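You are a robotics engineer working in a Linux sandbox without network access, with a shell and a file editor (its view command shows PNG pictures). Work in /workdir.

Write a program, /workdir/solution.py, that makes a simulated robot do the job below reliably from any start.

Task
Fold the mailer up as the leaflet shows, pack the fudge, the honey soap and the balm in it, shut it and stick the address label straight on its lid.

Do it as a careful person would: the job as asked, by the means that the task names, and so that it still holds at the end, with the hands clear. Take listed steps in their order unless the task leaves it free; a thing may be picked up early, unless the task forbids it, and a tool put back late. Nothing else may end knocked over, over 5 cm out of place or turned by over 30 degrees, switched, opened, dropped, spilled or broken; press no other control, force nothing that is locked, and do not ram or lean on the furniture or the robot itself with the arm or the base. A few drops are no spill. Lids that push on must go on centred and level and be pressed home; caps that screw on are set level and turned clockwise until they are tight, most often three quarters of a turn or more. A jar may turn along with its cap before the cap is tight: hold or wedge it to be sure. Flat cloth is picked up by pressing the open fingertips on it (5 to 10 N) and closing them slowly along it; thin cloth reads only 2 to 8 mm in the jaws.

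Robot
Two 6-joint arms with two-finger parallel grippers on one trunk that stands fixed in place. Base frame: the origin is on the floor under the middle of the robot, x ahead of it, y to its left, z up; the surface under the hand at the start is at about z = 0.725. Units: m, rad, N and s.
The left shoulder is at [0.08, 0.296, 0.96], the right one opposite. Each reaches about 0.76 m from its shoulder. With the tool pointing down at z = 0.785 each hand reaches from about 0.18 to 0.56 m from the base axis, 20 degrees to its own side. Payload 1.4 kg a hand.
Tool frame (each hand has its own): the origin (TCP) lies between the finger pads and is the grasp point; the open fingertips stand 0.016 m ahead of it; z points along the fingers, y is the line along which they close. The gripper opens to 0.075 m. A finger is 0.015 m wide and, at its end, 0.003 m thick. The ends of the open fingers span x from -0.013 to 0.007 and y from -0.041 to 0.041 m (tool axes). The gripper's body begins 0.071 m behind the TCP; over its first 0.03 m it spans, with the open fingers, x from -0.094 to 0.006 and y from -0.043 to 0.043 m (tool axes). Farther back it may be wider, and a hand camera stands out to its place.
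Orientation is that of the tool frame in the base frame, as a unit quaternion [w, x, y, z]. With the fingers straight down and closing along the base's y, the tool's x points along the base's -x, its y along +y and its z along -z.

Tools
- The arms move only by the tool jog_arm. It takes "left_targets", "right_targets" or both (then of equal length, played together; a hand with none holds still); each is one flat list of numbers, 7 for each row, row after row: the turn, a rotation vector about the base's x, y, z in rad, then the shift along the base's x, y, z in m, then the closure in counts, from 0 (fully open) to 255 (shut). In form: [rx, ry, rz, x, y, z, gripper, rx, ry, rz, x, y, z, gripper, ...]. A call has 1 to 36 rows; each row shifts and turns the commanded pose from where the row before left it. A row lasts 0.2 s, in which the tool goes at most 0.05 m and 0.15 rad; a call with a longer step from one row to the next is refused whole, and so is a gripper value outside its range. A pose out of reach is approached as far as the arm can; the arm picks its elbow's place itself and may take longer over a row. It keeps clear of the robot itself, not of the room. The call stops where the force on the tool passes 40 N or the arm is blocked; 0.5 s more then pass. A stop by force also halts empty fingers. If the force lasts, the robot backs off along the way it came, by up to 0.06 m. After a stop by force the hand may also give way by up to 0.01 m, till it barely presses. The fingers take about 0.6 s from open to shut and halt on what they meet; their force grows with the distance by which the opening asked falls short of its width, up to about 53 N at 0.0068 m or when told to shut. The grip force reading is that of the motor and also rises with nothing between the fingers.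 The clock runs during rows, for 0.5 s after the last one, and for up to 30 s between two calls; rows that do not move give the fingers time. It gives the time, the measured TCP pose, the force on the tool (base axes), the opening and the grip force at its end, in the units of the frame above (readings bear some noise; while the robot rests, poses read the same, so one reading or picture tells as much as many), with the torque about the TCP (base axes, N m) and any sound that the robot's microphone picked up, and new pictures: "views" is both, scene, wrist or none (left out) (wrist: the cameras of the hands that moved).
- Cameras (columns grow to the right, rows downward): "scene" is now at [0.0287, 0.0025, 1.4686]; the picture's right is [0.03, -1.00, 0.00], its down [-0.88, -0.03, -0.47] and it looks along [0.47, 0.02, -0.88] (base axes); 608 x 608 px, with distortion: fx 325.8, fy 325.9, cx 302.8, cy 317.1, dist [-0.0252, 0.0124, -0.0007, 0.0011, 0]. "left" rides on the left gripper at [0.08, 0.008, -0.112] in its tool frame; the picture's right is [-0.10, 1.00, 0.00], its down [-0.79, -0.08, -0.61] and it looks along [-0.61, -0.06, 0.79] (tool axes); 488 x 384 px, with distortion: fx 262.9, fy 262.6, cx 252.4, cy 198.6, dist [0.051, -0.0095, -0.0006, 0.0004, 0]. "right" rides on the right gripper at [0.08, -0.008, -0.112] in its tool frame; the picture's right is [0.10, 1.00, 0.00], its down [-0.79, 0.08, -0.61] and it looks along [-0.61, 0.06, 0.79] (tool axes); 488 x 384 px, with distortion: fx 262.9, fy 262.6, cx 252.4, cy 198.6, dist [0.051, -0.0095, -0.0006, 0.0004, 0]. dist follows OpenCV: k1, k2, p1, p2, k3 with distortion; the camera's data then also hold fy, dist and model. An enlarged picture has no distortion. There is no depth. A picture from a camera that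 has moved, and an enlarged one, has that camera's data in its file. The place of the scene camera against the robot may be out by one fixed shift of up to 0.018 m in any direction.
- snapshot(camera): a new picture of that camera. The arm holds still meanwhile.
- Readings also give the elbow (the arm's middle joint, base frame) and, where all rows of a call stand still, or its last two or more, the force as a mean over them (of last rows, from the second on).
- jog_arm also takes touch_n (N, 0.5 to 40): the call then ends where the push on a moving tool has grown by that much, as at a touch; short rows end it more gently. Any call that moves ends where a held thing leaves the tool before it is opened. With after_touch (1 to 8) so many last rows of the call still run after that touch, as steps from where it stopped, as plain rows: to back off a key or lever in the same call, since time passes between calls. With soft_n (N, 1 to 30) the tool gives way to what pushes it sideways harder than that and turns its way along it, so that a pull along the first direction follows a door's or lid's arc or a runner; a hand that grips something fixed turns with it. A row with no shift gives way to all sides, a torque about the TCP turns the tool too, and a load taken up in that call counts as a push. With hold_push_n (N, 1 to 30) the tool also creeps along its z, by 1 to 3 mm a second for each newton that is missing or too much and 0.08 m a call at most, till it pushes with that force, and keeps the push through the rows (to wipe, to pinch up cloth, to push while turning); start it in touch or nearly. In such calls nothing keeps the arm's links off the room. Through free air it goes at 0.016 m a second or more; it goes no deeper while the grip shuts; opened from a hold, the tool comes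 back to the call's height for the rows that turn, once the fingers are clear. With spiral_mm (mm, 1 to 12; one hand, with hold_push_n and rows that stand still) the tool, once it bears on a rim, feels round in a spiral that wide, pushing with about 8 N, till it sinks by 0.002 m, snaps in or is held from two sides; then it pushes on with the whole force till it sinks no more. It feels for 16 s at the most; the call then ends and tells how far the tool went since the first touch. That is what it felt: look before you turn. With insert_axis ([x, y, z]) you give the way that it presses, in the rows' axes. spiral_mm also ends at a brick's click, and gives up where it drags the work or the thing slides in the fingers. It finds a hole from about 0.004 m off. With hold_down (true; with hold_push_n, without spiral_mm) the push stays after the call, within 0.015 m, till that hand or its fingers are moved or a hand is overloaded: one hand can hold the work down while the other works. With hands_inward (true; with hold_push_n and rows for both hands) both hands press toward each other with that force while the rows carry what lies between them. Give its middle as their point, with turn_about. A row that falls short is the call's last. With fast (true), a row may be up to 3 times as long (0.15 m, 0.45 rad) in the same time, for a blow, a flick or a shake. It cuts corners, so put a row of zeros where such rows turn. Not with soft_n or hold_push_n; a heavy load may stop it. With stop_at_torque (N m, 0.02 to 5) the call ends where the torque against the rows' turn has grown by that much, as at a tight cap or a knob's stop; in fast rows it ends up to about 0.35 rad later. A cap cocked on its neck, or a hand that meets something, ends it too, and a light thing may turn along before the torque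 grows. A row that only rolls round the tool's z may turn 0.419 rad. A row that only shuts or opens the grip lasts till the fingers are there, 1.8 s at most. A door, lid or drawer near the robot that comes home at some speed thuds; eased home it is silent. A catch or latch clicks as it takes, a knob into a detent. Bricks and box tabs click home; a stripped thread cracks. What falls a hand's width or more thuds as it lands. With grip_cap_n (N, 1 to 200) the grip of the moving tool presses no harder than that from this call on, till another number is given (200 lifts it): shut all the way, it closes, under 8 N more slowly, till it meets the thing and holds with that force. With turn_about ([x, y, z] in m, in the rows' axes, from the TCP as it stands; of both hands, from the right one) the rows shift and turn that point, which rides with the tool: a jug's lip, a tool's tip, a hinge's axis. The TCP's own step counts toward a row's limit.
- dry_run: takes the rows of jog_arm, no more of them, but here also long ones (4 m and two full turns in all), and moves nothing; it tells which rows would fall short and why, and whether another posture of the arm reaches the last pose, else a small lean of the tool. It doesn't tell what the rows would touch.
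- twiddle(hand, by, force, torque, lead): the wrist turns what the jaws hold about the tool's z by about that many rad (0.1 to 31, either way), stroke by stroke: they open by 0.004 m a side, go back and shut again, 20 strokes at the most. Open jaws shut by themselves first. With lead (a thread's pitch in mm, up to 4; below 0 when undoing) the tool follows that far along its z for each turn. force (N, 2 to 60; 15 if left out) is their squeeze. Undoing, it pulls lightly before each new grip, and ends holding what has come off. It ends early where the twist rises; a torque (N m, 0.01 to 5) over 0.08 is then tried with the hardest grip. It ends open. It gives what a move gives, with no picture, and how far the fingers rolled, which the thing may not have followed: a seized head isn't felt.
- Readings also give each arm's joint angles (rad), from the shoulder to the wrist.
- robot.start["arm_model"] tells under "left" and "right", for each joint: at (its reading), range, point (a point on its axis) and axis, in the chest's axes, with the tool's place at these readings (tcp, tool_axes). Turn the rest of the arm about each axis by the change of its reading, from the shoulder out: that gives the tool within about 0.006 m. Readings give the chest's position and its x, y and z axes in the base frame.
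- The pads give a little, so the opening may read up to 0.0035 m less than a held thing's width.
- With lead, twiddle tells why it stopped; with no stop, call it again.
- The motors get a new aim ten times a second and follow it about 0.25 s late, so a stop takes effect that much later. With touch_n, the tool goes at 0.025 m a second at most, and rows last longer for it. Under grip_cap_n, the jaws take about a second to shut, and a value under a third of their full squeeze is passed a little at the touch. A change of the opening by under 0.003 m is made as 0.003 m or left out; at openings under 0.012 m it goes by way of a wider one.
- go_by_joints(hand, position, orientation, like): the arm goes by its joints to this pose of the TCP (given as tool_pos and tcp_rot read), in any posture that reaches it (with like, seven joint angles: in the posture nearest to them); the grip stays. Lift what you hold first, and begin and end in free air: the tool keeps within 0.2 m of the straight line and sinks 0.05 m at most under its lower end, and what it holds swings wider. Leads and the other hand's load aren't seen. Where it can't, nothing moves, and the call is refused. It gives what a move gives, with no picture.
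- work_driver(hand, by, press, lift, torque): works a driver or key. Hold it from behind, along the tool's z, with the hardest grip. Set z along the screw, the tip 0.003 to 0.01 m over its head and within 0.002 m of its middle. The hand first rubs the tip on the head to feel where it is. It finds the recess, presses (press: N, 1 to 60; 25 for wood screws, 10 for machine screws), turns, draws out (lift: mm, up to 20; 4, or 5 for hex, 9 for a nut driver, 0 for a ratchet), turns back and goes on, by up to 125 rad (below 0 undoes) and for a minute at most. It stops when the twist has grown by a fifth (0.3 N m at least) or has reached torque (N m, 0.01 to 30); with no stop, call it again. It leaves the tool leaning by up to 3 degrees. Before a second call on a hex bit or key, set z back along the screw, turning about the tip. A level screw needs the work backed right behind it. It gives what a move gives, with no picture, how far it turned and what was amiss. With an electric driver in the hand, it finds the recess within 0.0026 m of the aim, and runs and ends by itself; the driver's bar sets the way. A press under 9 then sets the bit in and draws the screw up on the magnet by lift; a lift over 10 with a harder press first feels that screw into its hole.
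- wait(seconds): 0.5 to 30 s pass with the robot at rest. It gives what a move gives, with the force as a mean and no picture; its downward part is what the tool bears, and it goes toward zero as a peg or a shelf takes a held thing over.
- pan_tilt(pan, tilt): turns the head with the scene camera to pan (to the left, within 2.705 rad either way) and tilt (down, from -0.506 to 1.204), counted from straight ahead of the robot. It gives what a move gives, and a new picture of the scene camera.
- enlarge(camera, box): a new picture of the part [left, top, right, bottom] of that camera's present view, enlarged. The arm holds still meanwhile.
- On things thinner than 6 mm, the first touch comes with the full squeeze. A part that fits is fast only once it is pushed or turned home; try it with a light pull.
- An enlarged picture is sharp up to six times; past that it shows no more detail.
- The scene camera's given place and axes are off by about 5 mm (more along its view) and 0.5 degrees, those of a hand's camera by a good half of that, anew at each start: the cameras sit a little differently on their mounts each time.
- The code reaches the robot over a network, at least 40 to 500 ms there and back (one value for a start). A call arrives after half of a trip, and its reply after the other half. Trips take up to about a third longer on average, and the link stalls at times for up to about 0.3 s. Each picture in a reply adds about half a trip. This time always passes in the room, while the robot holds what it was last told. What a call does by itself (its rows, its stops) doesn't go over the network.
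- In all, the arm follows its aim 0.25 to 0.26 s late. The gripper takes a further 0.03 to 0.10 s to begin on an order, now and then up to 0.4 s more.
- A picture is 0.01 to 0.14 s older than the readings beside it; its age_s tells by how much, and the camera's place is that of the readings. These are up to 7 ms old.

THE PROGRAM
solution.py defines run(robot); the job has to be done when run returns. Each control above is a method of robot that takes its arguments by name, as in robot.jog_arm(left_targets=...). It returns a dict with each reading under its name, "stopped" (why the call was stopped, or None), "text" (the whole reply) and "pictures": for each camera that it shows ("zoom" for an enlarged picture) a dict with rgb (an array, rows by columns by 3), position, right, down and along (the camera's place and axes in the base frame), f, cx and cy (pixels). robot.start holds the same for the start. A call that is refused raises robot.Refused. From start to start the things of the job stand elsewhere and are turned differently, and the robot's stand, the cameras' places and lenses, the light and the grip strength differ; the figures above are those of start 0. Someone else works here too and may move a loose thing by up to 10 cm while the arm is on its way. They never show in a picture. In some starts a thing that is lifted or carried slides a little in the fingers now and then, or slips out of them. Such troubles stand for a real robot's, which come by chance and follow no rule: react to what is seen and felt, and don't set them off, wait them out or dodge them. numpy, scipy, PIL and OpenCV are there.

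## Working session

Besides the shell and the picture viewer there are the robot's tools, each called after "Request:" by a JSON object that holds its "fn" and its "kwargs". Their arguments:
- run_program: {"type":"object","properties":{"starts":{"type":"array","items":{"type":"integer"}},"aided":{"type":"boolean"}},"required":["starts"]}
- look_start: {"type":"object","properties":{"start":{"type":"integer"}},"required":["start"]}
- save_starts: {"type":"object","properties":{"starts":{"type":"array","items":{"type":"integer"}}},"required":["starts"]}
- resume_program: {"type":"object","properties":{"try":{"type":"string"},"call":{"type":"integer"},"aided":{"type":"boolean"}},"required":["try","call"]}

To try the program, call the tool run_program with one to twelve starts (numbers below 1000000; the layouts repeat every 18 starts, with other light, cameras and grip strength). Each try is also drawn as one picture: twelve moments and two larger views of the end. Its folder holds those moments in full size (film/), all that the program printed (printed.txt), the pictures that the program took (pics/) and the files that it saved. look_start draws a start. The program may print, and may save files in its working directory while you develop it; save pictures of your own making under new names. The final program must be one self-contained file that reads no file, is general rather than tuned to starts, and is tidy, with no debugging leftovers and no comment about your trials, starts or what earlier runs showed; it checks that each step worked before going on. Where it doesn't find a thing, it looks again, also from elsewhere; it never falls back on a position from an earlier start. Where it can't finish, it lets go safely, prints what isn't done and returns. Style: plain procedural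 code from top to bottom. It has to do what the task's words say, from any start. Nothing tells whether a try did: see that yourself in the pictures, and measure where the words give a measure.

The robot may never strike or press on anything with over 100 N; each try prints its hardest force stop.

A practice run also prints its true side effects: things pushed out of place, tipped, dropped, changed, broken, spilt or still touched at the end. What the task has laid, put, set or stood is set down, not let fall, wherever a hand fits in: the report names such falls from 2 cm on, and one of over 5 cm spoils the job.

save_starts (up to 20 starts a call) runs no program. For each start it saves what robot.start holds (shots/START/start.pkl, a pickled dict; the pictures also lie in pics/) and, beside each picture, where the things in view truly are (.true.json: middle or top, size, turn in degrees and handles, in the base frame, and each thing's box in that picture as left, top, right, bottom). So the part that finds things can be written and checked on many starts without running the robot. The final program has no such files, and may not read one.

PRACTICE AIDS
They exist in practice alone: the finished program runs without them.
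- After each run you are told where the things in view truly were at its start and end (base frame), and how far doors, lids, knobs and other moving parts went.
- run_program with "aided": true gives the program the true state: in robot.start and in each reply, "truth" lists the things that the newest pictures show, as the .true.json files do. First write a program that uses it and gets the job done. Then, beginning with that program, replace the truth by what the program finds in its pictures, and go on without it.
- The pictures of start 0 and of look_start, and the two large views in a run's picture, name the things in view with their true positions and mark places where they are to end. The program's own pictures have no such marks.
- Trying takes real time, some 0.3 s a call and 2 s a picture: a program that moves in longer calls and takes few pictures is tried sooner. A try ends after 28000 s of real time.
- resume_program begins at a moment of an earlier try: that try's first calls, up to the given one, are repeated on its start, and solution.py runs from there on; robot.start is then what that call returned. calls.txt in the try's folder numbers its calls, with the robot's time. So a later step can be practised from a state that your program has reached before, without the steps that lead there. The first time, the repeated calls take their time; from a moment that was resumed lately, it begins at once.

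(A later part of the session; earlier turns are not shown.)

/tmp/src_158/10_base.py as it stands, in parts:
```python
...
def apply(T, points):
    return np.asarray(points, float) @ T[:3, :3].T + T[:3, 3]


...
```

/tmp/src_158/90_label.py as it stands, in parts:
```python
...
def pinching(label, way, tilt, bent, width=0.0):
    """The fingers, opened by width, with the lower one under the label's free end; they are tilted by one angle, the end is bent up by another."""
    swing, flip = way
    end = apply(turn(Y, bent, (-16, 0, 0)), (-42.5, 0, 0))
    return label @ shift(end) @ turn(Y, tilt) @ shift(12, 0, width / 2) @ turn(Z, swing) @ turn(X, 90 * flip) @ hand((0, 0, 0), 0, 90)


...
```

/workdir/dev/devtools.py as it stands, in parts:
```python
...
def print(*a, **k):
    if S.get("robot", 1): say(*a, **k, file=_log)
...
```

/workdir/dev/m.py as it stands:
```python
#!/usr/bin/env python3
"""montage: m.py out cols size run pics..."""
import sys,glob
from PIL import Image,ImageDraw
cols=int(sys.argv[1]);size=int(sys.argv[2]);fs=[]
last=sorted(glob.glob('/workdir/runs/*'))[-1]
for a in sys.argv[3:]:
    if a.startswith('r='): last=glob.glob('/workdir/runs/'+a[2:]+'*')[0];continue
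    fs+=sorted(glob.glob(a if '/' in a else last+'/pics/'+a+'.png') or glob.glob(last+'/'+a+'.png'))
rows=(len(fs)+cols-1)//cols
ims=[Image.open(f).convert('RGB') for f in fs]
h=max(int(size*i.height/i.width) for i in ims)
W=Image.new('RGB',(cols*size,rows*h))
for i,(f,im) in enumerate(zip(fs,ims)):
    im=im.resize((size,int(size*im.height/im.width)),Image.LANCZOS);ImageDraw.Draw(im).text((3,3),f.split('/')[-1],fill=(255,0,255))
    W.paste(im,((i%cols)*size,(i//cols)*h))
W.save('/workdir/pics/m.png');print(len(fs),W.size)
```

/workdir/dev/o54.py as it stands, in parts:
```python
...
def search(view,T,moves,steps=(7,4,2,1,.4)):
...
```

```bash
cd /workdir && cat > dev/lerr.py <<'E'
import sys,re,glob
exec(open('/workdir/dev/off.py').read())
for r in sorted(glob.glob('/workdir/runs/1[456]*_*')):
    try: t=open(r+'/log.txt').read()
    except: continue
    m=re.search(r'hover label \S+ \[[^\]]*\] \S+ \((-?\d+), (-?\d+)\) (\d+) \S+\n\s+in hand \[([^\]]*)\].*lag (\S+)\n',t)
    if not m: continue
    way=(int(m[1]),int(m[2]));tilt=int(m[3]);p=np.array(m[4].split(),float)
    width = min(70.0, (18 + 30 * np.sin(np.radians(tilt))) / np.cos(np.radians(tilt)))
    G=pinching(np.eye(4),way,tilt,0)
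    print(r[14:],way,tilt,'label is at',np.round(apply(G,p),1),'lag',m[5])
E
python dev/lerr.py
```

```text
140_start41 (-15, -1) 45 label is at [ 1.4 -0.8  1. ] lag 1.1
141_start35 (15, 1) 40 label is at [-1.1 -1.9  0.9] lag 0.9
142_start53 (-30, -1) 45 label is at [ 2.1 -0.2  1.4] lag 1.2
142_start56 (-15, -1) 45 label is at [-0.2 -2.   0.4] lag 2.0
142_start57 (-15, -1) 40 label is at [ 0.3 -2.1  0. ] lag 1.3
142_start58 (15, -1) 15 label is at [-1.1 -1.4 -0.2] lag 2.1
142_start59 (-15, -1) 45 label is at [ 1.  -0.6  0.7] lag 1.2
142_start60 (15, -1) 35 label is at [ 0.7 -0.6  0.9] lag 2.4
142_start63 (15, -1) 40 label is at [-0.4 -1.2 -0.5] lag 2.6
142_start64 (-15, -1) 15 label is at [-1.4 -1.5  2.5] lag 6.2
147_start54 (-15, -1) 15 label is at [-0.9 -0.9  0.6] lag 1.8
147_start55 (-15, -1) 15 label is at [-0.3 -0.4  0.4] lag 0.7
147_start62 (15, -1) 35 label is at [-0.8 -0.7  0.4] lag 3.8
147_start65 (15, -1) 20 label is at [ 0.4 -0.3  0.1] lag 3.2
147_start66 (30, 1) 25 label is at [-1.   1.7  1.3] lag 3.6
147_start67 (-15, -1) 50 label is at [0.7 0.3 0.3] lag 1.6
147_start68 (15, -1) 15 label is at [3.  1.5 0.7] lag 2.3
147_start69 (30, 1) 45 label is at [-3.   3.3  0.7] lag 4.3
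147_start70 (30, 1) 40 label is at [-2.8 -0.6  1.2] lag 2.5
147_start72 (-15, -1) 15 label is at [1.5 0.5 0.5] lag 1.3
151_start61 (0, 1) 15 label is at [-1.6 -0.9  0.3] lag 2.2
152_start71 (-30, -1) 45 label is at [1.5 0.1 1.4] lag 0.7
153_start73 (-15, -1) 15 label is at [1.  0.8 1. ] lag 1.4
153_start74 (-15, -1) 45 label is at [1.1 0.6 0.8] lag 3.3
153_start75 (-15, -1) 40 label is at [-2.  -1.8  1.4] lag 1.1
153_start76 (15, -1) 15 label is at [-1.  -0.1  1.5] lag 1.6
153_start78 (15, -1) 35 label is at [-0.8 -2.8 -0.5] lag 0.4
153_start79 (0, 1) 15 label is at [-0.6  0.6  0.9] lag 2.2
153_start80 (-15, -1) 15 label is at [0.2 0.2 1.1] lag 3.2
153_start81 (15, -1) 40 label is at [-0.6 -1.7  0.3] lag 2.8
153_start82 (-15, -1) 15 label is at [-3.2 -3.9 -0.2] lag 1.5
153_start84 (30, 1) 25 label is at [0.8 1.5 0.2] lag 1.1
157_start85 (-15, -1) 50 label is at [2.5 0.  2.6] lag 1.8
157_start86 (0, -1) 15 label is at [-3.3  0.5  1.2] lag 2.1
157_start87 (30, 1) 45 label is at [0.1 0.2 0.9] lag 3.1
157_start88 (30, 1) 40 label is at [-1.7  0.5  1. ] lag 0.2
157_start89 (-30, -1) 45 label is at [-3.7 -0.4  1.1] lag 1.5
157_start90 (-15, -1) 15 label is at [-2.1 -3.2  1.2] lag 1.3
157_start91 (-15, -1) 15 label is at [ 1.3 -0.4  0.7] lag 1.6
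157_start92 (-15, -1) 45 label is at [-2.2  0.3  1.1] lag 2.9
157_start93 (-15, -1) 40 label is at [-3.3 -0.9  0.4] lag 2.2
157_start94 (15, -1) 15 label is at [-0.2  1.5  1.7] lag 2.5
157_start95 (-15, -1) 45 label is at [-2.1  0.2  1.1] lag 2.1
157_start96 (15, -1) 30 label is at [-1.5 -2.3  0.4] lag 3.2
160_start120 (30, 1) 25 label is at [0.2 1.3 0.5] lag 1.1
160_start122 (0, -1) 15 label is at [-1.9  1.2  1.9] lag 1.0
160_start123 (30, 1) 45 label is at [-1.4  1.8  0.9] lag 2.3
160_start124 (45, 1) 40 label is at [-2.3  1.6  2.3] lag 1.9
160_start125 (-30, -1) 45 label is at [-0.5 -0.3  1.9] lag 2.3
160_start126 (-15, -1) 15 label is at [-2.6 -2.7  1.4] lag 1.6
160_start127 (-15, -1) 15 label is at [-0.9 -1.6  0.5] lag 1.6
160_start206 (-15, -1) 15 label is at [1.  2.  1.1] lag 1.8
160_start207 (0, -1) 35 label is at [-0.1 -1.8  0. ] lag 2.1
```

```bash
cd /workdir && grep -n "MARK" runs/160_start121/log.txt | tail -4; awk '/MARK rwing/{f=1} f{print; n++} n>52{exit}' runs/160_start121/log.txt | cut -c1-230; grep -n "def fold_wing" -B2 -A62 src/70_fold.py | cut -c1-190
```

```text
256:cpu 2.6 MARK balm call 532 t 1089.8
278:cpu 1.4 MARK tuck call 562 t 1163.8
300:cpu 2.3 MARK rwing call 598 t 1243.6
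318:cpu 1.3 MARK lwing call 625 t 1304.1
cpu 2.3 MARK rwing call 598 t 1243.6
   look 0.0001 False
   wall R [-36.2 -90.9  39.3] aim[-45.7 -96.8  33. ] F[ 0.6  0.6 13.2] w9.1 T 604  box[384, 41, 726],-88,0 B=90 F=90 L=-11 Rbe=90 Rfe=90 Ri=88 Rw=95 Ro=90 Rt=93 T=78
  SEEN  [394.4  44. ] 0.9 lw=34 l=-11 rw=93
   behind L [113.1 124.1 113.8] aim[113.5 126.7 114.3] F[0.3 0.4 1.6] w56.4 T 606  box[384, 41, 726],-88,0 F=90 Lbe=90 Lw=30 Lt=88 Rbe=90 Rfe=90 Ri=88 Rw=95 Ro=90 Rt=93
   (15, 25, 38, -10) L [ 83.9 132.3 118.4] aim[ 84.2 134.7 120.5] F[3.  0.1 0.5] w56.4 T 607  box[384, 41, 726],-88,0 F=90 Lbe=90 Lw=30 Lt=88 Rbe=90 Rfe=90 Ri=88 Rw=95 Ro=90 Rt=93
   (40, 25, 35, -6) L [ 66.6 127.8 121.5] aim[ 64.9 127.4 125.4] F[ 3.3  0.8 -1.4] w56.2 T 608  box[384, 41, 726],-88,0 F=90 Lbe=90 Lw=42 Lt=88 Rbe=90 Rfe=90 Ri=88 Rw=95 Ro=90 Rt=93
   (65, 25, 30, -6) L [ 56.  113.5 123.7] aim[ 51.8 111.9 128.4] F[ 3.6  2.  -0.7] w56.2 T 609  box[384, 41, 727],-88,0 F=90 Lbe=90 Lw=66 Lt=88 Rbe=90 Rfe=90 Ri=88 Rw=95 Ro=90 Rt=93
   (90, 22, 20, -11) L [ 54.3  94.9 127. ] aim[ 50.8  93.7 130.6] F[-0.1  2.6  1.6] w56.2 T 610  box[384, 41, 727],-88,1 F=90 Lbe=90 Lw=90 Lt=88 Rbe=90 Rfe=90 Ri=88 Rw=95 Ro=90 Rt=93
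   (112, 14, 12, -13, 13) L [ 57.6  76.2 124.9] aim[ 55.7  75.5 128.8] F[-2.5  1.6  1.8] w53.3 T 611  box[384, 41, 727],-88,0 F=90 Lbe=90 Lw=112 Lt=88 L=-10 Rbe=90 Rfe=90 Ri=88 Ro=90 Rt=93
   (130, 8, 6, -13, 4) L [ 57.6  61.3 125.8] aim[ 56.5  61.2 128.7] F[-3.1  2.5  1. ] w40.1 T 612  box[384, 41, 727],-89,0 F=90 Lw=128 Lt=88 L=-13 Rbe=90 Rfe=90 Ri=88 Ro=90 Rt=93 T=78
   (145, 5, 6, -13) L [ 60.5  51.8 127.6] aim[ 59.2  52.5 127.8] F[-2.8  1.5  1.9] w28.3 T 613  box[385, 40, 727],-89,0 F=90 Lw=143 Lt=88 L=-13 Rbe=90 Rfe=90 Ri=88 Ro=90 Rt=93 T=78
   (158, 5, 6, -13) L [ 63.3  47.2 122.9] aim[ 62.9  48.3 124. ] F[0.4 1.9 0.4] w20.6 T 614  box[385, 40, 727],-89,0 F=90 Lw=156 Lt=88 L=-13 Rbe=90 Rfe=90 Ri=88 Ro=90 Rt=93 T=78
   (162, 5, 6, -13) L [ 65.4  46.6 123.5] aim[ 65.1  47.5 124.5] F[-2.3  0.6 -1.2] w18.0 T 615  box[385, 40, 727],-89,0 F=90 Lw=160 Lt=88 L=-13 Rbe=90 Rfe=90 Ri=88 Ro=90 Rt=93 T=78
   look 0.0001 False
  SEEN  [395.5  43.3] 0.4 lw=99 l=-11 rw=93
T 620  box[385, 40, 726],-89,0 B=90 F=90 Lfe=90 L=-11 Rbe=90 Rfe=90 Ri=88 Rw=95 Ro=90 Rt=93
   look 0.0005 False
cpu 1.3 MARK lwing call 625 t 1304.1
  place [395.2 -10.6   8. ] 2.3 staying 4.3 89 [(0, ['rehearse', '<lambda>', 'label_steps', 'label_way'], 40, 39)]
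   look 0.0004 False
  SEEN  [405.2 -13.5] 7.6 lw=99 l=-6 rw=99
T 634  box[395, -17, 726],-82,0 Rw=95 Rt=92
   detour left (0, 0, 60) (0, 1) 26 22
   look 0.0038 False
  SEEN  [408.7 -17.7] 8.6 lw=99 l=-6 rw=99
T 643  box[399, -21, 726],-81,0 Rfe=90 Rw=95 Rt=92
   touch L [-10.5  87.6  67.1] aim[-9.8 90.2 66.6] F[-1.6  1.   5.2] w0.0 T 647  box[399, -21, 726],-81,0 B=89 F=89 Lbe=90 Lfe=90 Li=94 Lw=79 Lo=90 Lt=85 L=-5 T=79
   rim L [-10.4  88.3  63.8] aim[-10.1 106.7  46.4] F[-3.2  6.3 17.9] w0.0 T 650  box[399, -21, 726],-81,0 B=89 F=89 Lbe=90 Lfe=90 Li=94 Lw=79 Lo=90 Lt=86 L=-5 T=79
   behind R [ 49.1  -8.3 143.7] aim[ 51.9  -8.  142.5] F[ 0.9 -0.2  2.2] w74.9 T 652  box[399, -21, 726],-81,0 F=89 Lbe=90 Lfe=90 Li=94 Lw=79 Lo=90 Lt=86 L=-5 Rw=95 T=79
   75.0 R [ 29.3  -8.5 142.7] aim[ 30.   -7.6 144.6] F[ 4.1  2.7 -0.2] w74.9 T 653  box[399, -21, 726],-81,0 F=89 Lbe=90 Lfe=90 Li=94 Lw=79 Lo=90 Lt=86 Rw=95 T=79
   75.0 R [  2.   -7.4 147.1] aim[ -1.8  -6.9 147.4] F[5.5 1.  0.2] w74.9 T 654  box[399, -21, 726],-81,0 F=89 Lbe=90 Lfe=90 Li=94 Lw=79 Lo=90 Lt=86 L=12 Rw=95 T=79
   75.0 R [-14.7  -7.7 145.5] aim[-26.   -7.5 142.4] F[-0.5 -1.1 -0.5] w74.9 T 655  box[399, -22, 726],-81,0 F=89 Lbe=90 Lfe=90 Li=90 Lw=80 Lo=90 Lt=90 L=20 Rw=95 T=79
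   75.0 R [-18.7  -6.2 140. ] aim[-49.5  -7.9 132.8] F[ 4.1 -0.9  6.7] w74.9 T 656  box[398, -22, 726],-81,0 F=89 Lbe=90 Lfe=90 Li=86 Lw=80 Lo=90 Lt=94 L=22 Rw=95 T=79
   75.0 R [-36.4  -7.  133.1] aim[-77.7  -9.4 128.4] F[ 3.8 -3.7 12.2] w74.9 T 657  box[379, -27, 726],-93,0 F=89 Lbe=90 Lfe=90 Li=85 Lw=78 Lo=90 Lt=95 L=22 Rw=95 T=77
   52.0 R [-12.1 -13.3 128.1] aim[-78.5  -9.5 125.4] F[ 8.7 -7.4 14.2] w61.0 T 658  box[376, -26, 726],-94,0 F=89 Lbe=90 Lfe=90 Li=86 Lw=78 Lo=90 Lt=95 L=2 Rw=95 T=109
Could not shut the lid: the lid has jammed.
T 659  box[376, -26, 726],-94,0 F=89 Lbe=90 Lfe=90 Li=86 Lw=78 Lo=90 Lt=95 L=2 Rw=95 T=109
   [stop] 661 stopped in row 4 (right hand): the held thing left the tool; the commanded pose is now the measured one
   look 0.4645 False
   look 0.0 True
  SEEN stock [301.7 -14.7] -2.4 lw=100 l=-2 rw=99
T 674  box[292, -19, 726],-92,0 Lw=96 Rbe=90 Rfe=90 Ri=88 Rw=94 Ro=90 Rt=91
  place [395.2 -10.6   8. ] 2.3 staying inf 89 [(0, ['rehearse', '<lambda>', 'label_steps', 'label_way'], 40, 39)]
   detour left (0, 0, 60) (0, 1) 19 16
   [SHORT] 676 left  row 5 (row 5: the arm would meet the robot's body; short by 0.009 m and 0.0 rad)
   [SHORT] 678 left  row 1 (row 1: the arm would meet the robot's body; short by 0.003 m and 0.017 rad)
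   look 0.4394 False
   look 0.0 True
Could not shut the lid: the mailer is not where it was.
T 687  box[299, -23, 726],-93,0 Lw=89 Rbe=90 Rfe=90 Ri=88 Rw=94 Ro=90 Rt=91
   look 0.0 False
  SEEN stock [309.1 -18.3] -3.7 lw=95 l=1 rw=100
364-
365-
366:def fold_wing(side):
367-    """One finger pushes the wing round, the other ends behind the lid, and they squeeze it far over."""
368-    sign = SIGN[side]
369-
370-    def funnel(angle, ahead, above, lid, slack=0.0):
371-        a, b = np.radians((angle, ahead))
372-        v, n = 39 * np.cos(a) + 2 * np.sin(a), 39 * np.sin(a) - 2 * np.cos(a)
373-        width = 56.0 if angle < 100 else slack + (n + 1.5) * np.cos(b) - (v - 1.5) * np.sin(b)
374-        T = S["box"] @ panel_pose("lid", {**S["angles"], "lid": lid}) @ shift(179, sign * (82.1 + v), CARD / 2 + n)
375-        return T @ turn(X, sign * ahead) @ hand((0, 0, 0), -sign * above, 0, -sign * 90) @ shift(0, sign * width / 2, 0), float(width)
376-
377-    behind = funnel(-30, 25, 38, S["angles"]["lid"])[0]
378-    travel({side: up(40, behind @ shift(0, 0, -60))}, 56.0)
379-    go(side, behind @ shift(0, 0, -60), behind, speed=100, settle=1)
380-    st("behind", side)  #D
381-    for state in ((15, 25, 38, -10), (40, 25, 35, -6), (65, 25, 30, -6), (90, 22, 20, -11), (112, 14, 12, -13, 13), (130, 8, 6, -13, 4),
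382-                  (145, 5, 6, -13), (158, 5, 6, -13), (162, 5, 6, -13)):
383-        lead(side, *funnel(*state), steady=True, settle=1)
384-        st(state, side)  #D
385-    expect_grip(side, 19, 4, "wing against the lid")
386-    pause(8)
387-    relax(side, funnel(130, 8, 6, -13, 5), funnel(105, 16, 12, -13, 13), funnel(80, 25, 25, -13))
388-    go(side, up(40, aim(side) @ shift(0, 0, -70)))
389-    park(side)
390-    S["angles"].update({f"{side} wing": 93.0, "lid": -15.0})
391-    look_at_mailer({f"{side} wing": 30.0}, {f"{side} wing": 60.0}, lid=15)
392-    show(); truth()  #D
393-    expect(S["angles"][f"{side} wing"] > 82, f"the {side} wing is not folded")
```

```bash
cd /workdir && sed -n 1,94p dev/devtools.py | cut -c1-230 | grep -n "def truth" -A22; ls runs/160_start121/look6*.png; cat src/45_track.py | cut -c1-200
```

```text
39:def truth(tag="", look=None):
40-    if not S["robot"]: return
41-    if LOOK if look is None else look:
42-        close_up(apply(S["box"], [(-130, -200, 0), (-130, 200, 0), (200, 200, 150), (200, -200, 150)]))
43-    out = []
44-    for n, t in sorted(getattr(S["robot"], "fresh", {}).items()):
45-        if "now" in t:
46-            n = n[7:]; pre = ""
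47-            for sd in SIDES:
48-                if n.startswith(sd): pre = sd[0].upper(); n = n[len(sd) + 1:]
49-            if abs(t["now"]) > 0.6: out.append(f"{pre}{SHORT.get(n, n)}={t['now']:.0f}")
50-        elif n == "mailer": out.insert(0, f"box{[round(1e3 * c) for c in t['centre']]},{t['yaw']:.0f},{t['tilt']}")
51-    F = getattr(S["robot"], "fresh", {})
52-    for sd in SIDES:
53-        a = [F.get(f"mailer {sd} {k}", {}).get("now") for k in ("outer wall", "wall top", "inner wall")]
54-        if None not in a and a[2] > 60 and f"{sd} inner" not in S["firm"]:
55-            p = apply(panel_pose("left inner", dict(zip(("left outer", "left top", "left inner"), a))), (0, 227, 1.5)); out.append(f"TAB{a} {p[1]:.2f} {p[2]:.2f}")
56-    print("T", S["robot"].n, tag, " ".join(out))
57-def rep(side, tag=""):
58-    B = inv(S["box"])
59-    print(" ", S["robot"].n, tag, side, "tip", (B @ tip(side))[:3, 3], "aim", (B @ aim(side))[:3, 3], "F", B[:3, :3] @ force(side), "w", round(opening(side), 1))
60-
61-def show(tag=""):


# ---------------------------------------------------------------- following the mailer as it is folded

def rim_samples(outline, spacing=5.0):
    """Points along a panel's outline on both faces, with the outline's direction at each."""
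    points, tangents = [], []
    for a, b in zip(outline, np.roll(outline, -1, 0)):
        count = int(np.linalg.norm(b - a) / spacing)
        for k in range(count):
            points += [(*(a + (b - a) * (k + 0.5) / count), w) for w in (0.0, CARD)]
            tangents += [(*unit(b - a), 0.0)] * 2
    return np.array(points), np.array(tangents)


RIMS = {name: rim_samples(panel[3]) for name, panel in PANELS.items()}


def corners(name, box, angles):
    outline = PANELS[name][3]
    return apply(box @ panel_pose(name, angles), [(*p, w) for w in (0.0, CARD) for p in outline])


def silhouette(view, box, angles):
    mask = np.zeros(view["yellow"].shape, np.uint8)
    for name in PANELS:
        hull = cv2.convexHull(np.clip(project(view, corners(name, box, angles)), -4000, 4000).astype(np.float32))
        cv2.fillConvexPoly(mask, np.round(hull * 16).astype(np.int32), 1, shift=4)
    return mask


def placed_rims(box, angles):
    poses = {name: box @ panel_pose(name, angles) for name in PANELS}
    points = np.vstack([apply(poses[name], RIMS[name][0]) for name in PANELS])
    tangents = np.vstack([RIMS[name][1] @ poses[name][:3, :3].T for name in PANELS])
    middles = np.vstack([[apply(poses[name], RIMS[name][0].mean(0))] * len(RIMS[name][0]) for name in PANELS])
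    return points, tangents, unit(points - middles)


def fit_mailer(view, box, angles, loose, reaches=(30, 20, 12, 8, 5, 3, 3)):
    """The pose, and the crease angles named in loose (with their spreads), that match the card's silhouette."""
    names = list(loose)
    spread = np.r_[20, 20, 8, [loose[name] for name in names]]

    def state(x):
        return box @ shift(x[0], x[1], 0) @ turn(Z, x[2]), {**angles, **{n: angles.get(n, 0.0) + d for n, d in zip(names, x[3:])}}

    x = np.zeros(len(spread))
    for reach in reaches:
        points, tangents, outward = placed_rims(*state(x))
        spots, across, found = find_edges(view, points, outward, tangents, reach)
        model = project(view, points)
        rim = (sample(silhouette(view, *state(x)), model + 2.0 * across, 0) == 0) & (sample(unhidden(view), model, 0) == 1)
        found &= rim

        def miss(x):
            return ((project(view, placed_rims(*state(x))[0][found]) - spots[found]) * across[found]).sum(1)

        for _ in range(2):
            scale = max(0.7, (reach - 2) / 4)
            weight = 0.4 / scale / np.sqrt(1 + (miss(x) / scale) ** 2)
            x, _ = gauss_newton(lambda x: np.r_[weight * miss(x), x / spread], x, np.full(len(x), 0.01), 1)
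    return state(x)


def mismatch(view, box, angles):
    """Card that is seen outside the model's silhouette and table that is seen inside it, as a share of the silhouette."""
    shape, rim = silhouette(view, box, angles), np.ones((7, 7), np.uint8)
    card = (view["yellow"] > 0.2) & (cv2.dilate(shape, rim) == 0) & on_table(view)
    return (card.sum() + (colour(view, "teal")[cv2.erode(shape, rim) == 1] > 0.5).sum()) / max(1, shape.sum())


def on_table(view):
    """The pixels that show the table or what stands before it, but for the leaflet."""
    mask = np.zeros(view["yellow"].shape, np.uint8)
    table = np.c_[S["table"][:, 0], np.full(len(S["table"]), TABLE)]
    for points, value in ((table, 1), (S["things"].get("leaflet"), 0)):
        if points is not None:
            hull = cv2.convexHull(np.clip(project(view, points), -4000, 4000).astype(np.int32))
            cv2.fillConvexPoly(mask, hull, value)
            cv2.polylines(mask, [hull], True, 0, 25)
    return mask == 1


def search_mailer(view, shapes):
    """Where the mailer lies after it has been moved a long way, and which of these sets of angles it has."""
    xs, found = np.arange(-420, 421, 4.0), []
    card = ((view["yellow"] > 0.2) & on_table(view)) - (colour(view, "teal") > 0.5).astype(np.float32)
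    frame = shift(S["box"][:3, 3])
    flat = np.pad(from_above(view, card, frame, xs, xs), 40)
    for angles, yaw in itertools.product(shapes, range(-45, 46, 5)):
        shape = from_above(view, silhouette(view, S["box"] @ turn(Z, yaw), angles).astype(np.float32), frame, xs, xs)
        score = cv2.matchTemplate(flat, shape, cv2.TM_CCORR)
        i, j = np.unravel_index(score.argmax(), score.shape)
        found.append((score[i, j], shift(4.0 * (i - 40), 4.0 * (j - 40), 0) @ S["box"] @ turn(Z, yaw), angles))
    return max(found, key=lambda match: match[0])[1:]


def locate_mailer(*others, **loose):
    """Updates the mailer's pose and creases from the scene camera. Where they fit badly, the other sets of angles are tried too."""
    def fitted(box, angles):
        spreads = {name: 8.0 for name, angle in angles.items() if angle and name not in S["firm"]}
        box, angles = fit_mailer(view, box, angles, {**spreads, **loose})
        angles.update({name: min(angles[name], 93.0) for name in ("front", "back") if name in angles})
        return mismatch(view, box, angles), box, angles

    for search in (False, True):
        if search:
            others = (S["angles"], *others)
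            S["box"], S["angles"] = search_mailer(snapshot("scene"), [{**S["angles"], **other} for other in others])
        view = close_up(np.vstack([corners(name, S["box"], S["angles"]) for name in PANELS]), 16)
        best = fitted(S["box"], S["angles"])
        for other in others:
            if best[0] > 0.004:
                found = fitted(best[1], {**best[2], **other})
                best = found if found[0] < best[0] - 0.002 else best
        print("   look", round(best[0], 4), search)  #D
        if best[0] < 0.06:
            break
    _, S["box"], S["angles"] = best
    if best[0] > 0.01: overlay("look%d" % S["robot"].n, view)  #D
    expect(best[0] < 0.11, "the mailer cannot be made out")


def stands_out(name, angle):
    """Whether card is seen where a panel at this angle would stand out from the mailer as it is thought to be."""
    if not S["robot"]:
        return False
    angles = {**S["angles"], name: angle}
    view = close_up(corners(name, S["box"], angles), 16)
    beyond = silhouette(view, S["box"], angles) > cv2.dilate(silhouette(view, S["box"], S["angles"]), np.ones((13, 13), np.uint8))
    print("   stands out", name, beyond.sum(), round((view["yellow"][beyond] > 0.2).mean(), 2))  #D
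    return (view["yellow"][beyond] > 0.2).sum() > 0.75 * beyond.sum() + 100


def look_at_mailer(*others, **loose):
    """As locate_mailer, within a step that cannot go on if the mailer has got away."""
    if not S["robot"]:
        return mind(S["box"])
    before = S["box"]
    locate_mailer(*others, **loose)
    far, angle = gap(before, S["box"])
    expect(far < 40 and angle < 20, "the mailer is not where it was")ls: cannot access 'runs/160_start121/look6*.png': No such file or directory
```

```bash
cd /workdir && ls runs/160_start121/pics/*.png | xargs -n1 basename | sort -n | awk -F_ '$1>625 && $1<730' | tr '\n' ' '; echo; for r in runs/157_* runs/160_*; do echo "$r $(grep -h '   rim L' $r/log.txt | head -1 | grep -o '[LR]w=[0-9]*\| L=[-0-9]*' | tr '\n' ' ') | $(grep -h '(162, 5' $r/log.txt | sed 's/.*\] w/w/' | grep -o '^w[0-9.]*\|[LR]w=1[0-9][0-9]' | tr '\n' ' ')"; done
```

```text
628_zoom.png 645_zoom.png 650_zoom.png 656_zoom.png 673_zoom.png 678_zoom.png 688_zoom.png 697_zoom.png 713_zoom.png 714_zoom.png 727_zoom.png 728_scene.png 729_zoom.png 
runs/157_start85 Lw=96  L=-11  | w18.2 Rw=161 w17.7 Lw=162 
runs/157_start86 Lw=92  L=-12  | w16.8 Rw=162 w18.6 Lw=160 
runs/157_start87 Lw=96  L=-13  | w18.9 Rw=159 w17.3 Lw=161 
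runs/157_start88 Lw=90  L=-15  | w17.2 Rw=161 w17.4 Lw=161 
runs/157_start89 Lw=96  L=-11  | w17.8 Rw=159 w17.6 Lw=161 
runs/157_start90 Lw=95  L=-14  | w17.3 Rw=161 w18.4 Lw=160 
runs/157_start91 Lw=96  L=-15  | w16.7 Rw=162 w18.2 Lw=160 
runs/157_start92 Lw=96  L=-13  | w18.5 Rw=160 w18.1 Lw=161 
runs/157_start93 Lw=97  L=-15  | w16.7 Rw=160 w16.7 Lw=162 
runs/157_start94 Lw=96  L=-13  | w17.7 Rw=161 w17.3 Lw=161 
runs/157_start95 Lw=96  L=-13  | w17.7 Rw=160 w18.4 Lw=160 
runs/157_start96 Lw=96  L=-14  | w17.3 Rw=160 w17.5 Lw=160 
runs/160_start120 Lw=96  L=-12  | w17.5 Rw=160 w17.5 Lw=161 
runs/160_start121 Lw=79  L=-5  | w18.7 Rw=159 w18.0 Lw=160 
runs/160_start122 Lw=96  L=-12  | w17.5 Rw=160 w17.5 Lw=162 
runs/160_start123 Lw=96  L=-11  | w18.1 Rw=160 w17.6 Lw=162 
runs/160_start124 Lw=96  L=-12  | w17.5 Rw=160 w17.5 Lw=161 
runs/160_start125 Lw=95  L=-14  | w18.6 Rw=159 w17.7 Lw=161 
runs/160_start126 Lw=95  L=-13  | w17.5 Rw=161 w18.8 Lw=159 
runs/160_start127 Lw=96  L=-13  | w17.8 Rw=160 w17.4 Lw=162 
runs/160_start206 Lw=97  L=-10  | w17.2 Rw=160 w17.4 Lw=162 
runs/160_start207 Lw=95  L=-14  | w17.2 Rw=161 w16.6 Lw=161 
```

```bash
cd /workdir && python dev/m.py 3 600 r=160_start121 673_zoom 678_zoom 688_zoom 697_zoom 713_zoom 714_zoom; sed -n 617,648p runs/160_start121/calls.txt | tr '\n' ';'
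```

```text
6 (1800, 1200)
617 1289.5 s jog_arm;618 1291.2 s jog_arm;619 1294.9 s jog_arm;620 1295.3 s enlarge;621 1297.1 s jog_arm;622 1299.1 s jog_arm;623 1300.6 s jog_arm;624 1304.1 s jog_arm;625 1304.6 s enlarge;626 1327.3 s jog_arm;627 1329.5 s jog_arm;628 1332.6 s jog_arm;629 1335.0 s jog_arm;630 1336.1 s jog_arm;631 1337.7 s jog_arm;632 1339.2 s jog_arm;633 1342.7 s jog_arm;634 1343.2 s enlarge;635 1347.2 s jog_arm;636 1349.3 s jog_arm;637 1352.4 s jog_arm;638 1354.1 s jog_arm;639 1355.3 s jog_arm;640 1357.6 s jog_arm;641 1359.2 s jog_arm;642 1363.7 s jog_arm;643 1364.1 s enlarge;644 1368.1 s jog_arm;645 1369.7 s jog_arm;646 1371.0 s jog_arm;647 1372.5 s jog_arm;648 1374.7 s jog_arm;
```

View /workdir/pics/m.png

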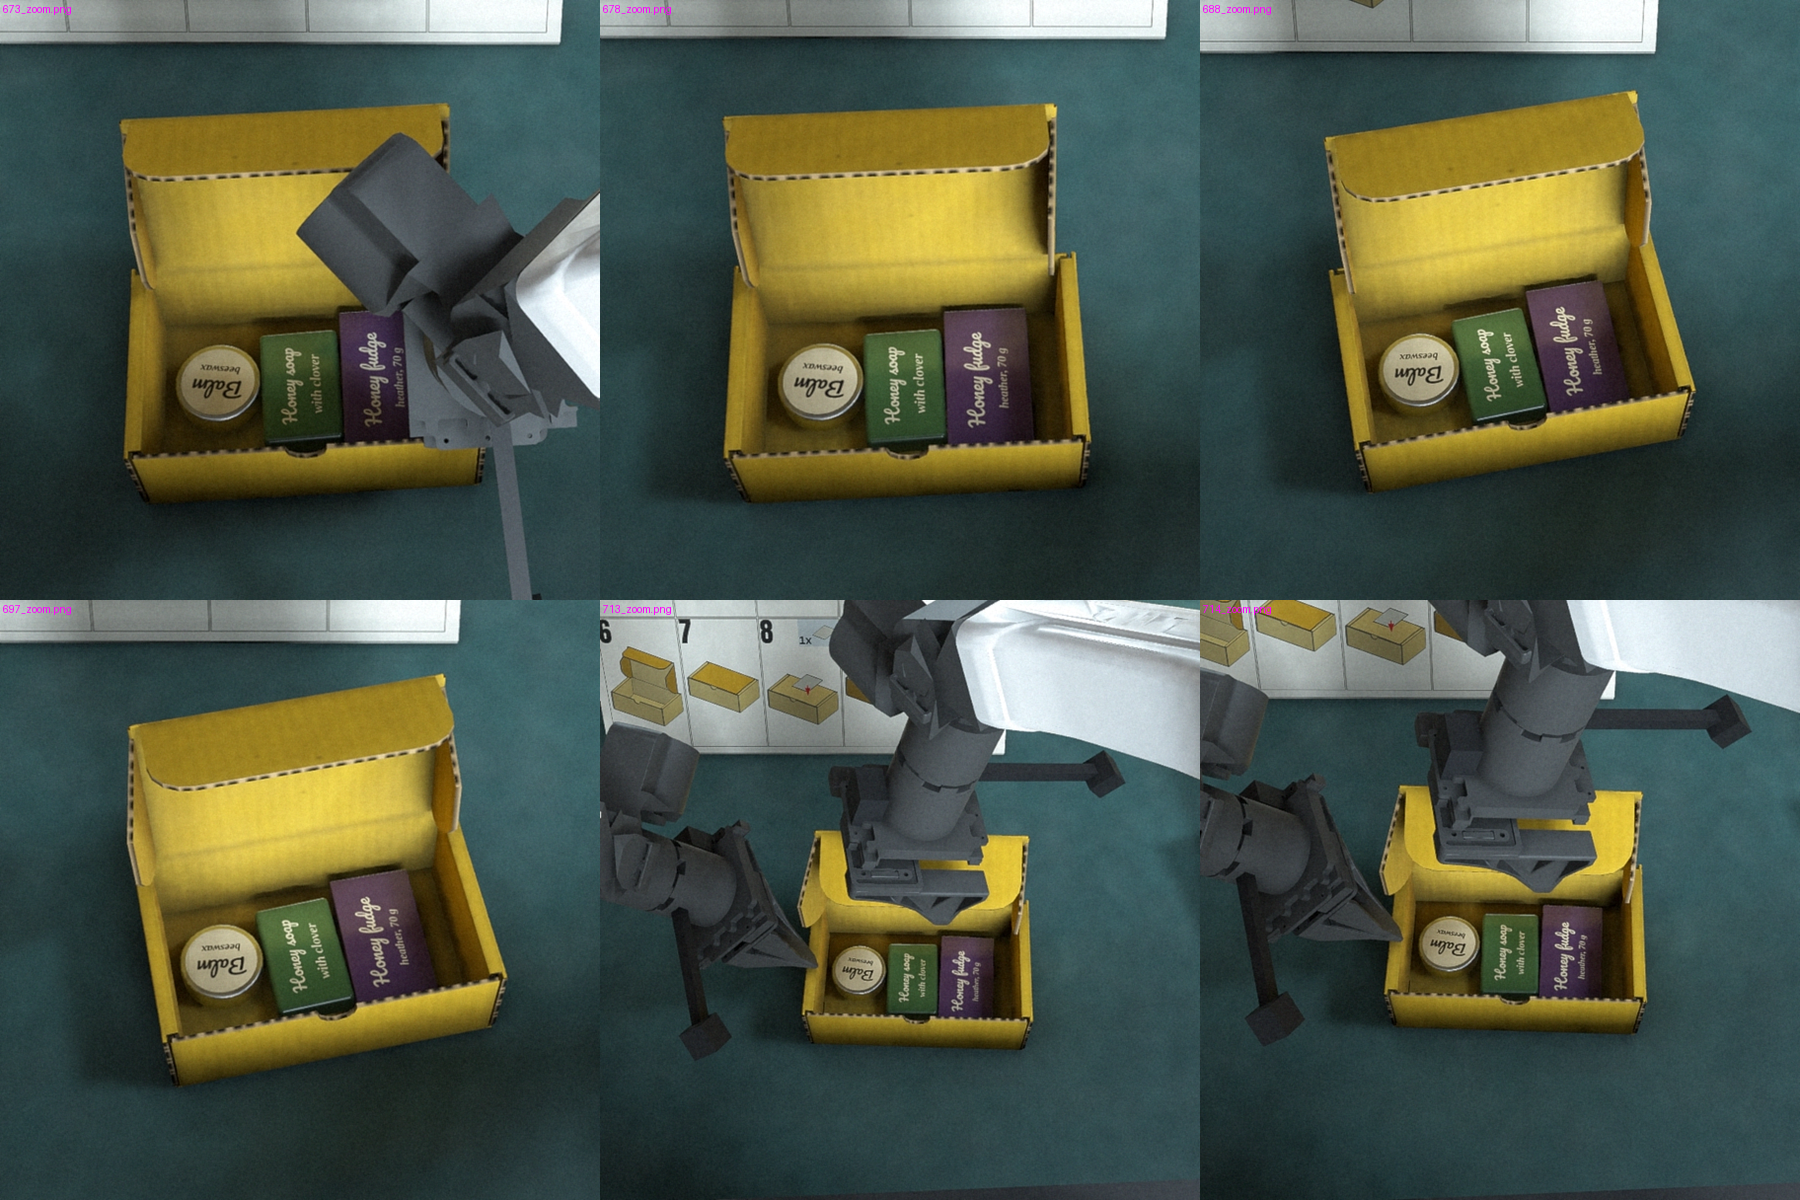

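```bash
cd /workdir && cat src/48_route.py | cut -c1-190; grep -n "def load_state\|def mark\|pickle" dev/devtools.py dev/build.py | cut -c1-220
```

```text
# ---------------------------------------------------------------- keeping clear of things

BODY = np.array([(86, 0, -135, 20), *[(x, y, -86, 12) for x in (-4, -33, -62, -90) for y in (-43, 0, 43)], (-44, 0, -125, 31),
                 (-44, 0, -152, 31), (-44, 0, -180, 31), (-82, 0, -110, 15), (15, 0, -138, 8), (50, 0, -136, 8)], float)
FINGER = np.array([(1, 2, -5, 6), (-5, 3, -19, 11), (-3, 5, -38, 10), (-25, 5, -40, 13), (-4, 9, -60, 12), (-28, 9, -60, 14),
                   (-52, 9, -64, 14)], float)
DETOURS = sorted(itertools.product((0, -70, -140), (0, 70, 140, -70), (0, 60, 120, 200)), key=np.linalg.norm)


def bulk(side, q, width):
    """Middles and radii of balls that fill camera, hand, fingers, load, wrist and forearm, in this order."""
    T, points, axes = chain(S[side], q)
    finger = FINGER + (0, width / 2, 0, 0)
    balls = np.vstack([BODY, finger, finger * (1, -1, 1, 1), *S[side]["load"]])
    wrist = apply(T, (-44, 0, -183)) - 45 * axes[4]
    arm = [wrist, (wrist + points[3]) / 2, *np.linspace(points[3], points[2], 6)]
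    return np.vstack([apply(T, balls[:, :3]), arm]), np.r_[balls[:, 3], [39] * len(arm)]


def true_bulk(side, q, width):
    arm = S[side]
    p, r = bulk(side, q + arm["error"][:6], width)
    return apply(mount(arm, arm["error"]), p), r


def ease(side, q):
    """How comfortable a posture is: the least of the degrees left in the joints and the millimetres to the robot and the table."""
    low, high = S[side]["range"].T
    p, r = bulk(side, q, 0.0)
    _, points, _ = chain(S[side], q)
    margins = r + np.r_[26, [10] * (len(p) - 9), [0] * 8]
    trunk = np.hypot(np.maximum(p[:, 0] - 151, 0), np.maximum(np.abs(p[:, 2] - 827) - 20, 0))
    column = np.vstack([np.linspace(points[0] * (1, 1, 0) + 850 * Z, points[1], 5), np.linspace(points[1], points[2], 8)])
    own = np.linalg.norm(p[:-6, None] - column, axis=2).min(1) - margins[:-6] - 40
    p, r = true_bulk(side, q, 0.0)
    table = (p[:, 2] - r)[np.r_[:len(BODY), -8:0]].min() - TABLE + 4
    return min(np.degrees(np.minimum(q - low, high - q)).min(), (trunk - margins).min(), own.min(), table)


def leeway(side, T):
    q = posture(side, T)
    return -100.0 if q is None else ease(side, q)


def block(T, length, width, height):
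    """Points that fill a block standing on T."""
    return apply(T, list(itertools.product(*(np.linspace(a, b, int((b - a) / 14) + 2) for a, b in
                                             ((-length / 2, length / 2), (-width / 2, width / 2), (0, height))))))


def panel_points(outline):
    grid = itertools.product(*(np.arange(a + 7, b, 14) for a, b in zip(outline.min(0), outline.max(0))))
    inner = [(u, v, CARD / 2) for u, v in grid if cv2.pointPolygonTest(outline.astype(np.float32), (float(u), float(v)), False) > 0]
    return np.vstack([*inner, rim_samples(outline, 9.0)[0]] if inner else [rim_samples(outline, 9.0)[0]])


SHEETS = {name: panel_points(panel[3]) for name, panel in PANELS.items()}


def mailer_points(box, angles):
    return np.vstack([apply(box @ panel_pose(name, angles), SHEETS[name]) for name in PANELS])


def room(side, q, width, tree):
    """How far (mm) the arm keeps from these obstacles."""
    p, r = true_bulk(side, q, width)
    return (tree.query(p)[0] - r).min()


def apart(side, q, width):
    """How far (mm) the arm keeps from the other one."""
    other = OTHER[side]
    (p, r), (p2, r2) = bulk(side, q, width), bulk(other, S[other]["aim"], S[other]["width"])
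    return (np.linalg.norm(p[:, None] - p2, axis=2) - r[:, None] - r2).min()


def route(side, goal, width):
    """Postures that lead to the goal posture clear of everything, by the smallest detour that does."""
    arm, tree = S[side], cKDTree(np.vstack([mailer_points(S["box"], S["angles"]), *S["things"].values()]))

    def margin(q):
        return min(room(side, q, width, tree), apart(side, q, width) - 5, ease(side, q) + 18, true_tip(arm, q)[2, 3] - TABLE)

    def worst(stops, bar):
        least = np.inf
        for a, b in zip(stops, stops[1:]):
            for s in np.linspace(0, 1, int(np.abs(b - a).max() / 0.05) + 3)[1:]:
                least = min(least, margin(a + s * (b - a)))
                if least < bar:
                    return least
        return least

    wanted, best = min(22, margin(arm["aim"]) - 3, margin(goal) - 3), (-np.inf, None)
    for (x, y, z), shares in itertools.product(DETOURS, ((0.5,), (0, 1), (0.75,), (0.25,))):
        by = [arm["aim"] + s * (goal - arm["aim"]) for s in shares]
        stops = [solve(arm, shift(x, SIGN[side] * y, z) @ true_tip(arm, q), q)[0] for q in by] + [goal]
        best = max(best, (worst([arm["aim"], *stops], best[0]), stops), key=lambda found: found[0])
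        if best[0] >= wanted:
            break
    if (x, y, z) != (0, 0, 0): print("   detour", side, (x, y, z), shares, round(best[0]), round(wanted))  #D
    expect(best[0] >= min(0, wanted - 5), f"the {side} hand finds no free way")
    return best[1]


def travel(goals, width=None):
    """Takes each hand ({side: pose}) through free air. After a stop, the robot is told the goal outright as well."""
    for side, goal in goals.items():
        arm, q = S[side], posture(side, goal)
        expect(q is not None, f"the {side} hand cannot reach {np.round(goal[:3, 3])}")
        wide = arm["width"] if width is None else width
        if np.abs(q - arm["aim"]).max() > 0.002 or wide != arm["width"]:
            stops = route(side, q, max(wide, arm["width"])) if S["robot"] else [q]
            go(side, *[(stop, wide) for stop in stops], speed=220, settle=1)
        if arm["lost"] and S["robot"]:
            T = chain(arm, q)[0] @ shift(0, 0, -TIP)
            w = rotvec(T)
            half = np.linalg.norm(w) / 2
            with contextlib.suppress(S["robot"].Refused):
                S["reply"] = S["robot"].go_by_joints(hand=side, position=(T[:3, 3] / 1e3).tolist(), like=np.insert(q, 2, 0.0).tolist(),
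                                                     orientation=np.r_[np.cos(half), np.sin(half) * unit(w)].tolist())
                arm.update(aim=q, sent=T, lost=False)
        expect(gap(tip(side), goal)[0] < 30, f"the {side} hand did not get to {np.round(goal[:3, 3])}")


def park_pose(side):
    return hand((300, SIGN[side] * 480, 980), SIGN[side] * 20, 15)


def park(*sides):
    travel({side: park_pose(side) for side in sides})


# ---------------------------------------------------------------- rehearsing steps, to choose where to do them

def on_top(point):
    """How far inside the table's edge a point lies."""
    return cv2.pointPolygonTest(S["table"], (float(point[0]), float(point[1])), True)


def cramp(margin, wanted):
    S["strain"] += max(0.0, wanted - margin) ** 2 / wanted
    if DEBUG and margin < wanted - 1: S["why"].append((round(max(0.0, wanted - margin) ** 2 / wanted), [f.name for f in traceback.extract_stack()[-5:-1]], wanted, round(margin)))  #D
    expect(S["strain"] < S["bar"], "too cramped")


def mime(paths):
    """Takes the hands along their paths in thought only."""
    for side, path in paths.items():
        arm = S[side]
        for item in path:
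            place, arm["width"] = place_and_width(item, arm["aim"], arm["width"])
            arm["aim"], short = (place, 0.0) if place.ndim == 1 else solve(arm, place)
            cramp(ease(side, arm["aim"]) - short, 6)
            cramp(room(side, arm["aim"], arm["width"], S["tree"]), 15)
            cramp(apart(side, arm["aim"], arm["width"]) + S["closeness"], 15)
            S["swept"].append(np.c_[true_bulk(side, arm["aim"], arm["width"])])
            if (p := aim(side)[:3, 3])[2] < TABLE + 8:
                cramp(on_top(p), 12)


def mind(box):
    """Checks, in a rehearsal, that the mailer would lie on the table and clear of other things."""
    if not S["robot"]:
        points = mailer_points(box, S["angles"])
        S["swept"].append(np.c_[points, np.full(len(points), 10.0)])
        cramp(40 * S["tree"].query(points, distance_upper_bound=20)[0].min(), 640)
        cramp(min(on_top(p) for p in apply(box, [(-30, -90, 0), (-30, 90, 0)])), 10)


def rehearse(steps, bar=np.inf, **state):
    """How cramped these steps would be from the present state with these changes (0 is best), and balls that fill the room they take."""
    real = dict(S)
    S.update({side: dict(S[side]) for side in SIDES}, robot=None, strain=0.0, swept=[], bar=bar, closeness=25 * bool(state), **state)
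    S.update(angles=dict(S["angles"]), firm=set(S["firm"]), things=dict(S["things"]), tree=cKDTree(np.vstack([*S["things"].values(), 0 * X])))
    S["why"] = WHY; WHY.clear()  #D
    try:
        if state:
            mind(S["box"])
        steps()
        return S["strain"], S["swept"]
    except Failed as why:
        WHY.append((999, str(why)))  #D
        return np.inf, S["swept"]
    finally:
        S.clear()
        S.update(real)


def least_cramped(choices, steps):
    """The choice with which steps(choice) is least cramped; of nearly equal ones, the earliest."""
    best = (np.inf, choices[0])
    for choice in choices:
        best = min(best, (rehearse(lambda: steps(choice), best[0] - 0.5)[0], choice), key=lambda found: found[0])
        if best[0] < 0.5:
            break
    return best[1]


def lying(x, y, yaw):
    return shift(x, y, TABLE) @ turn(Z, yaw)


def best_place(steps, usual, **state):
    """The place for the mailer where these steps are least cramped: where it lies, or one round a usual place (x, y, yaw)."""
    def oddness(offset):
        return np.linalg.norm(np.multiply(offset, (0.06, 0.03, 0.25)))

    def cost(offset):
        if offset not in costs:
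            bar = min(costs.values(), default=np.inf) - oddness(offset)
            costs[offset] = oddness(offset) + rehearse(steps, bar, box=lying(*usual + offset), **state)[0]
        return costs[offset]

    usual, costs = usual + np.r_[(S["left"]["error"][9:11] + S["right"]["error"][9:11]) / 2, 0], {}
    staying = oddness(np.r_[S["box"][:2, 3], heading(S["box"])] - usual) + rehearse(steps, box=S["box"], **state)[0] - 5
    if staying < 0:
        return S["box"]
    best = min(sorted(itertools.product((0, -32, 32, 64), (0, -48, 48, 96, 144), (0, 16, -16)), key=oddness), key=cost)
    for step in (2, 1):
        moves = [s * step * d for d in np.diag((8, 12, 4)) for s in (1, -1)]
        while cost(better := min((tuple(best + d) for d in moves), key=cost)) < cost(best):
            best = better
    if DEBUG: print("  place", usual + best, round(cost(best), 1), "staying", round(staying, 1), len(costs), rehearse(steps, box=lying(*usual + best), **state) and sorted(WHY, reverse=True)[
    return S["box"] if staying <= cost(best) else lying(*usual + best)
dev/devtools.py:4:import pickle, base64, zlib, traceback, time
dev/devtools.py:25:def mark(name):
dev/devtools.py:30:    pickle.dump((S["robot"].n, st), open(f"state_{name}.pkl", "wb"))
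dev/devtools.py:33:    n, st = min((pickle.loads(zlib.decompress(base64.b64decode(b))) for b in STATE),
dev/build.py:3:import os,sys,glob,pickle,zlib,base64
dev/build.py:12:        b=open(f'{d}/state_{mark}.pkl','rb').read();B.append(base64.b64encode(zlib.compress(b)));print('resume',d.split('/')[-1],'call',pickle.loads(b)[0])
```

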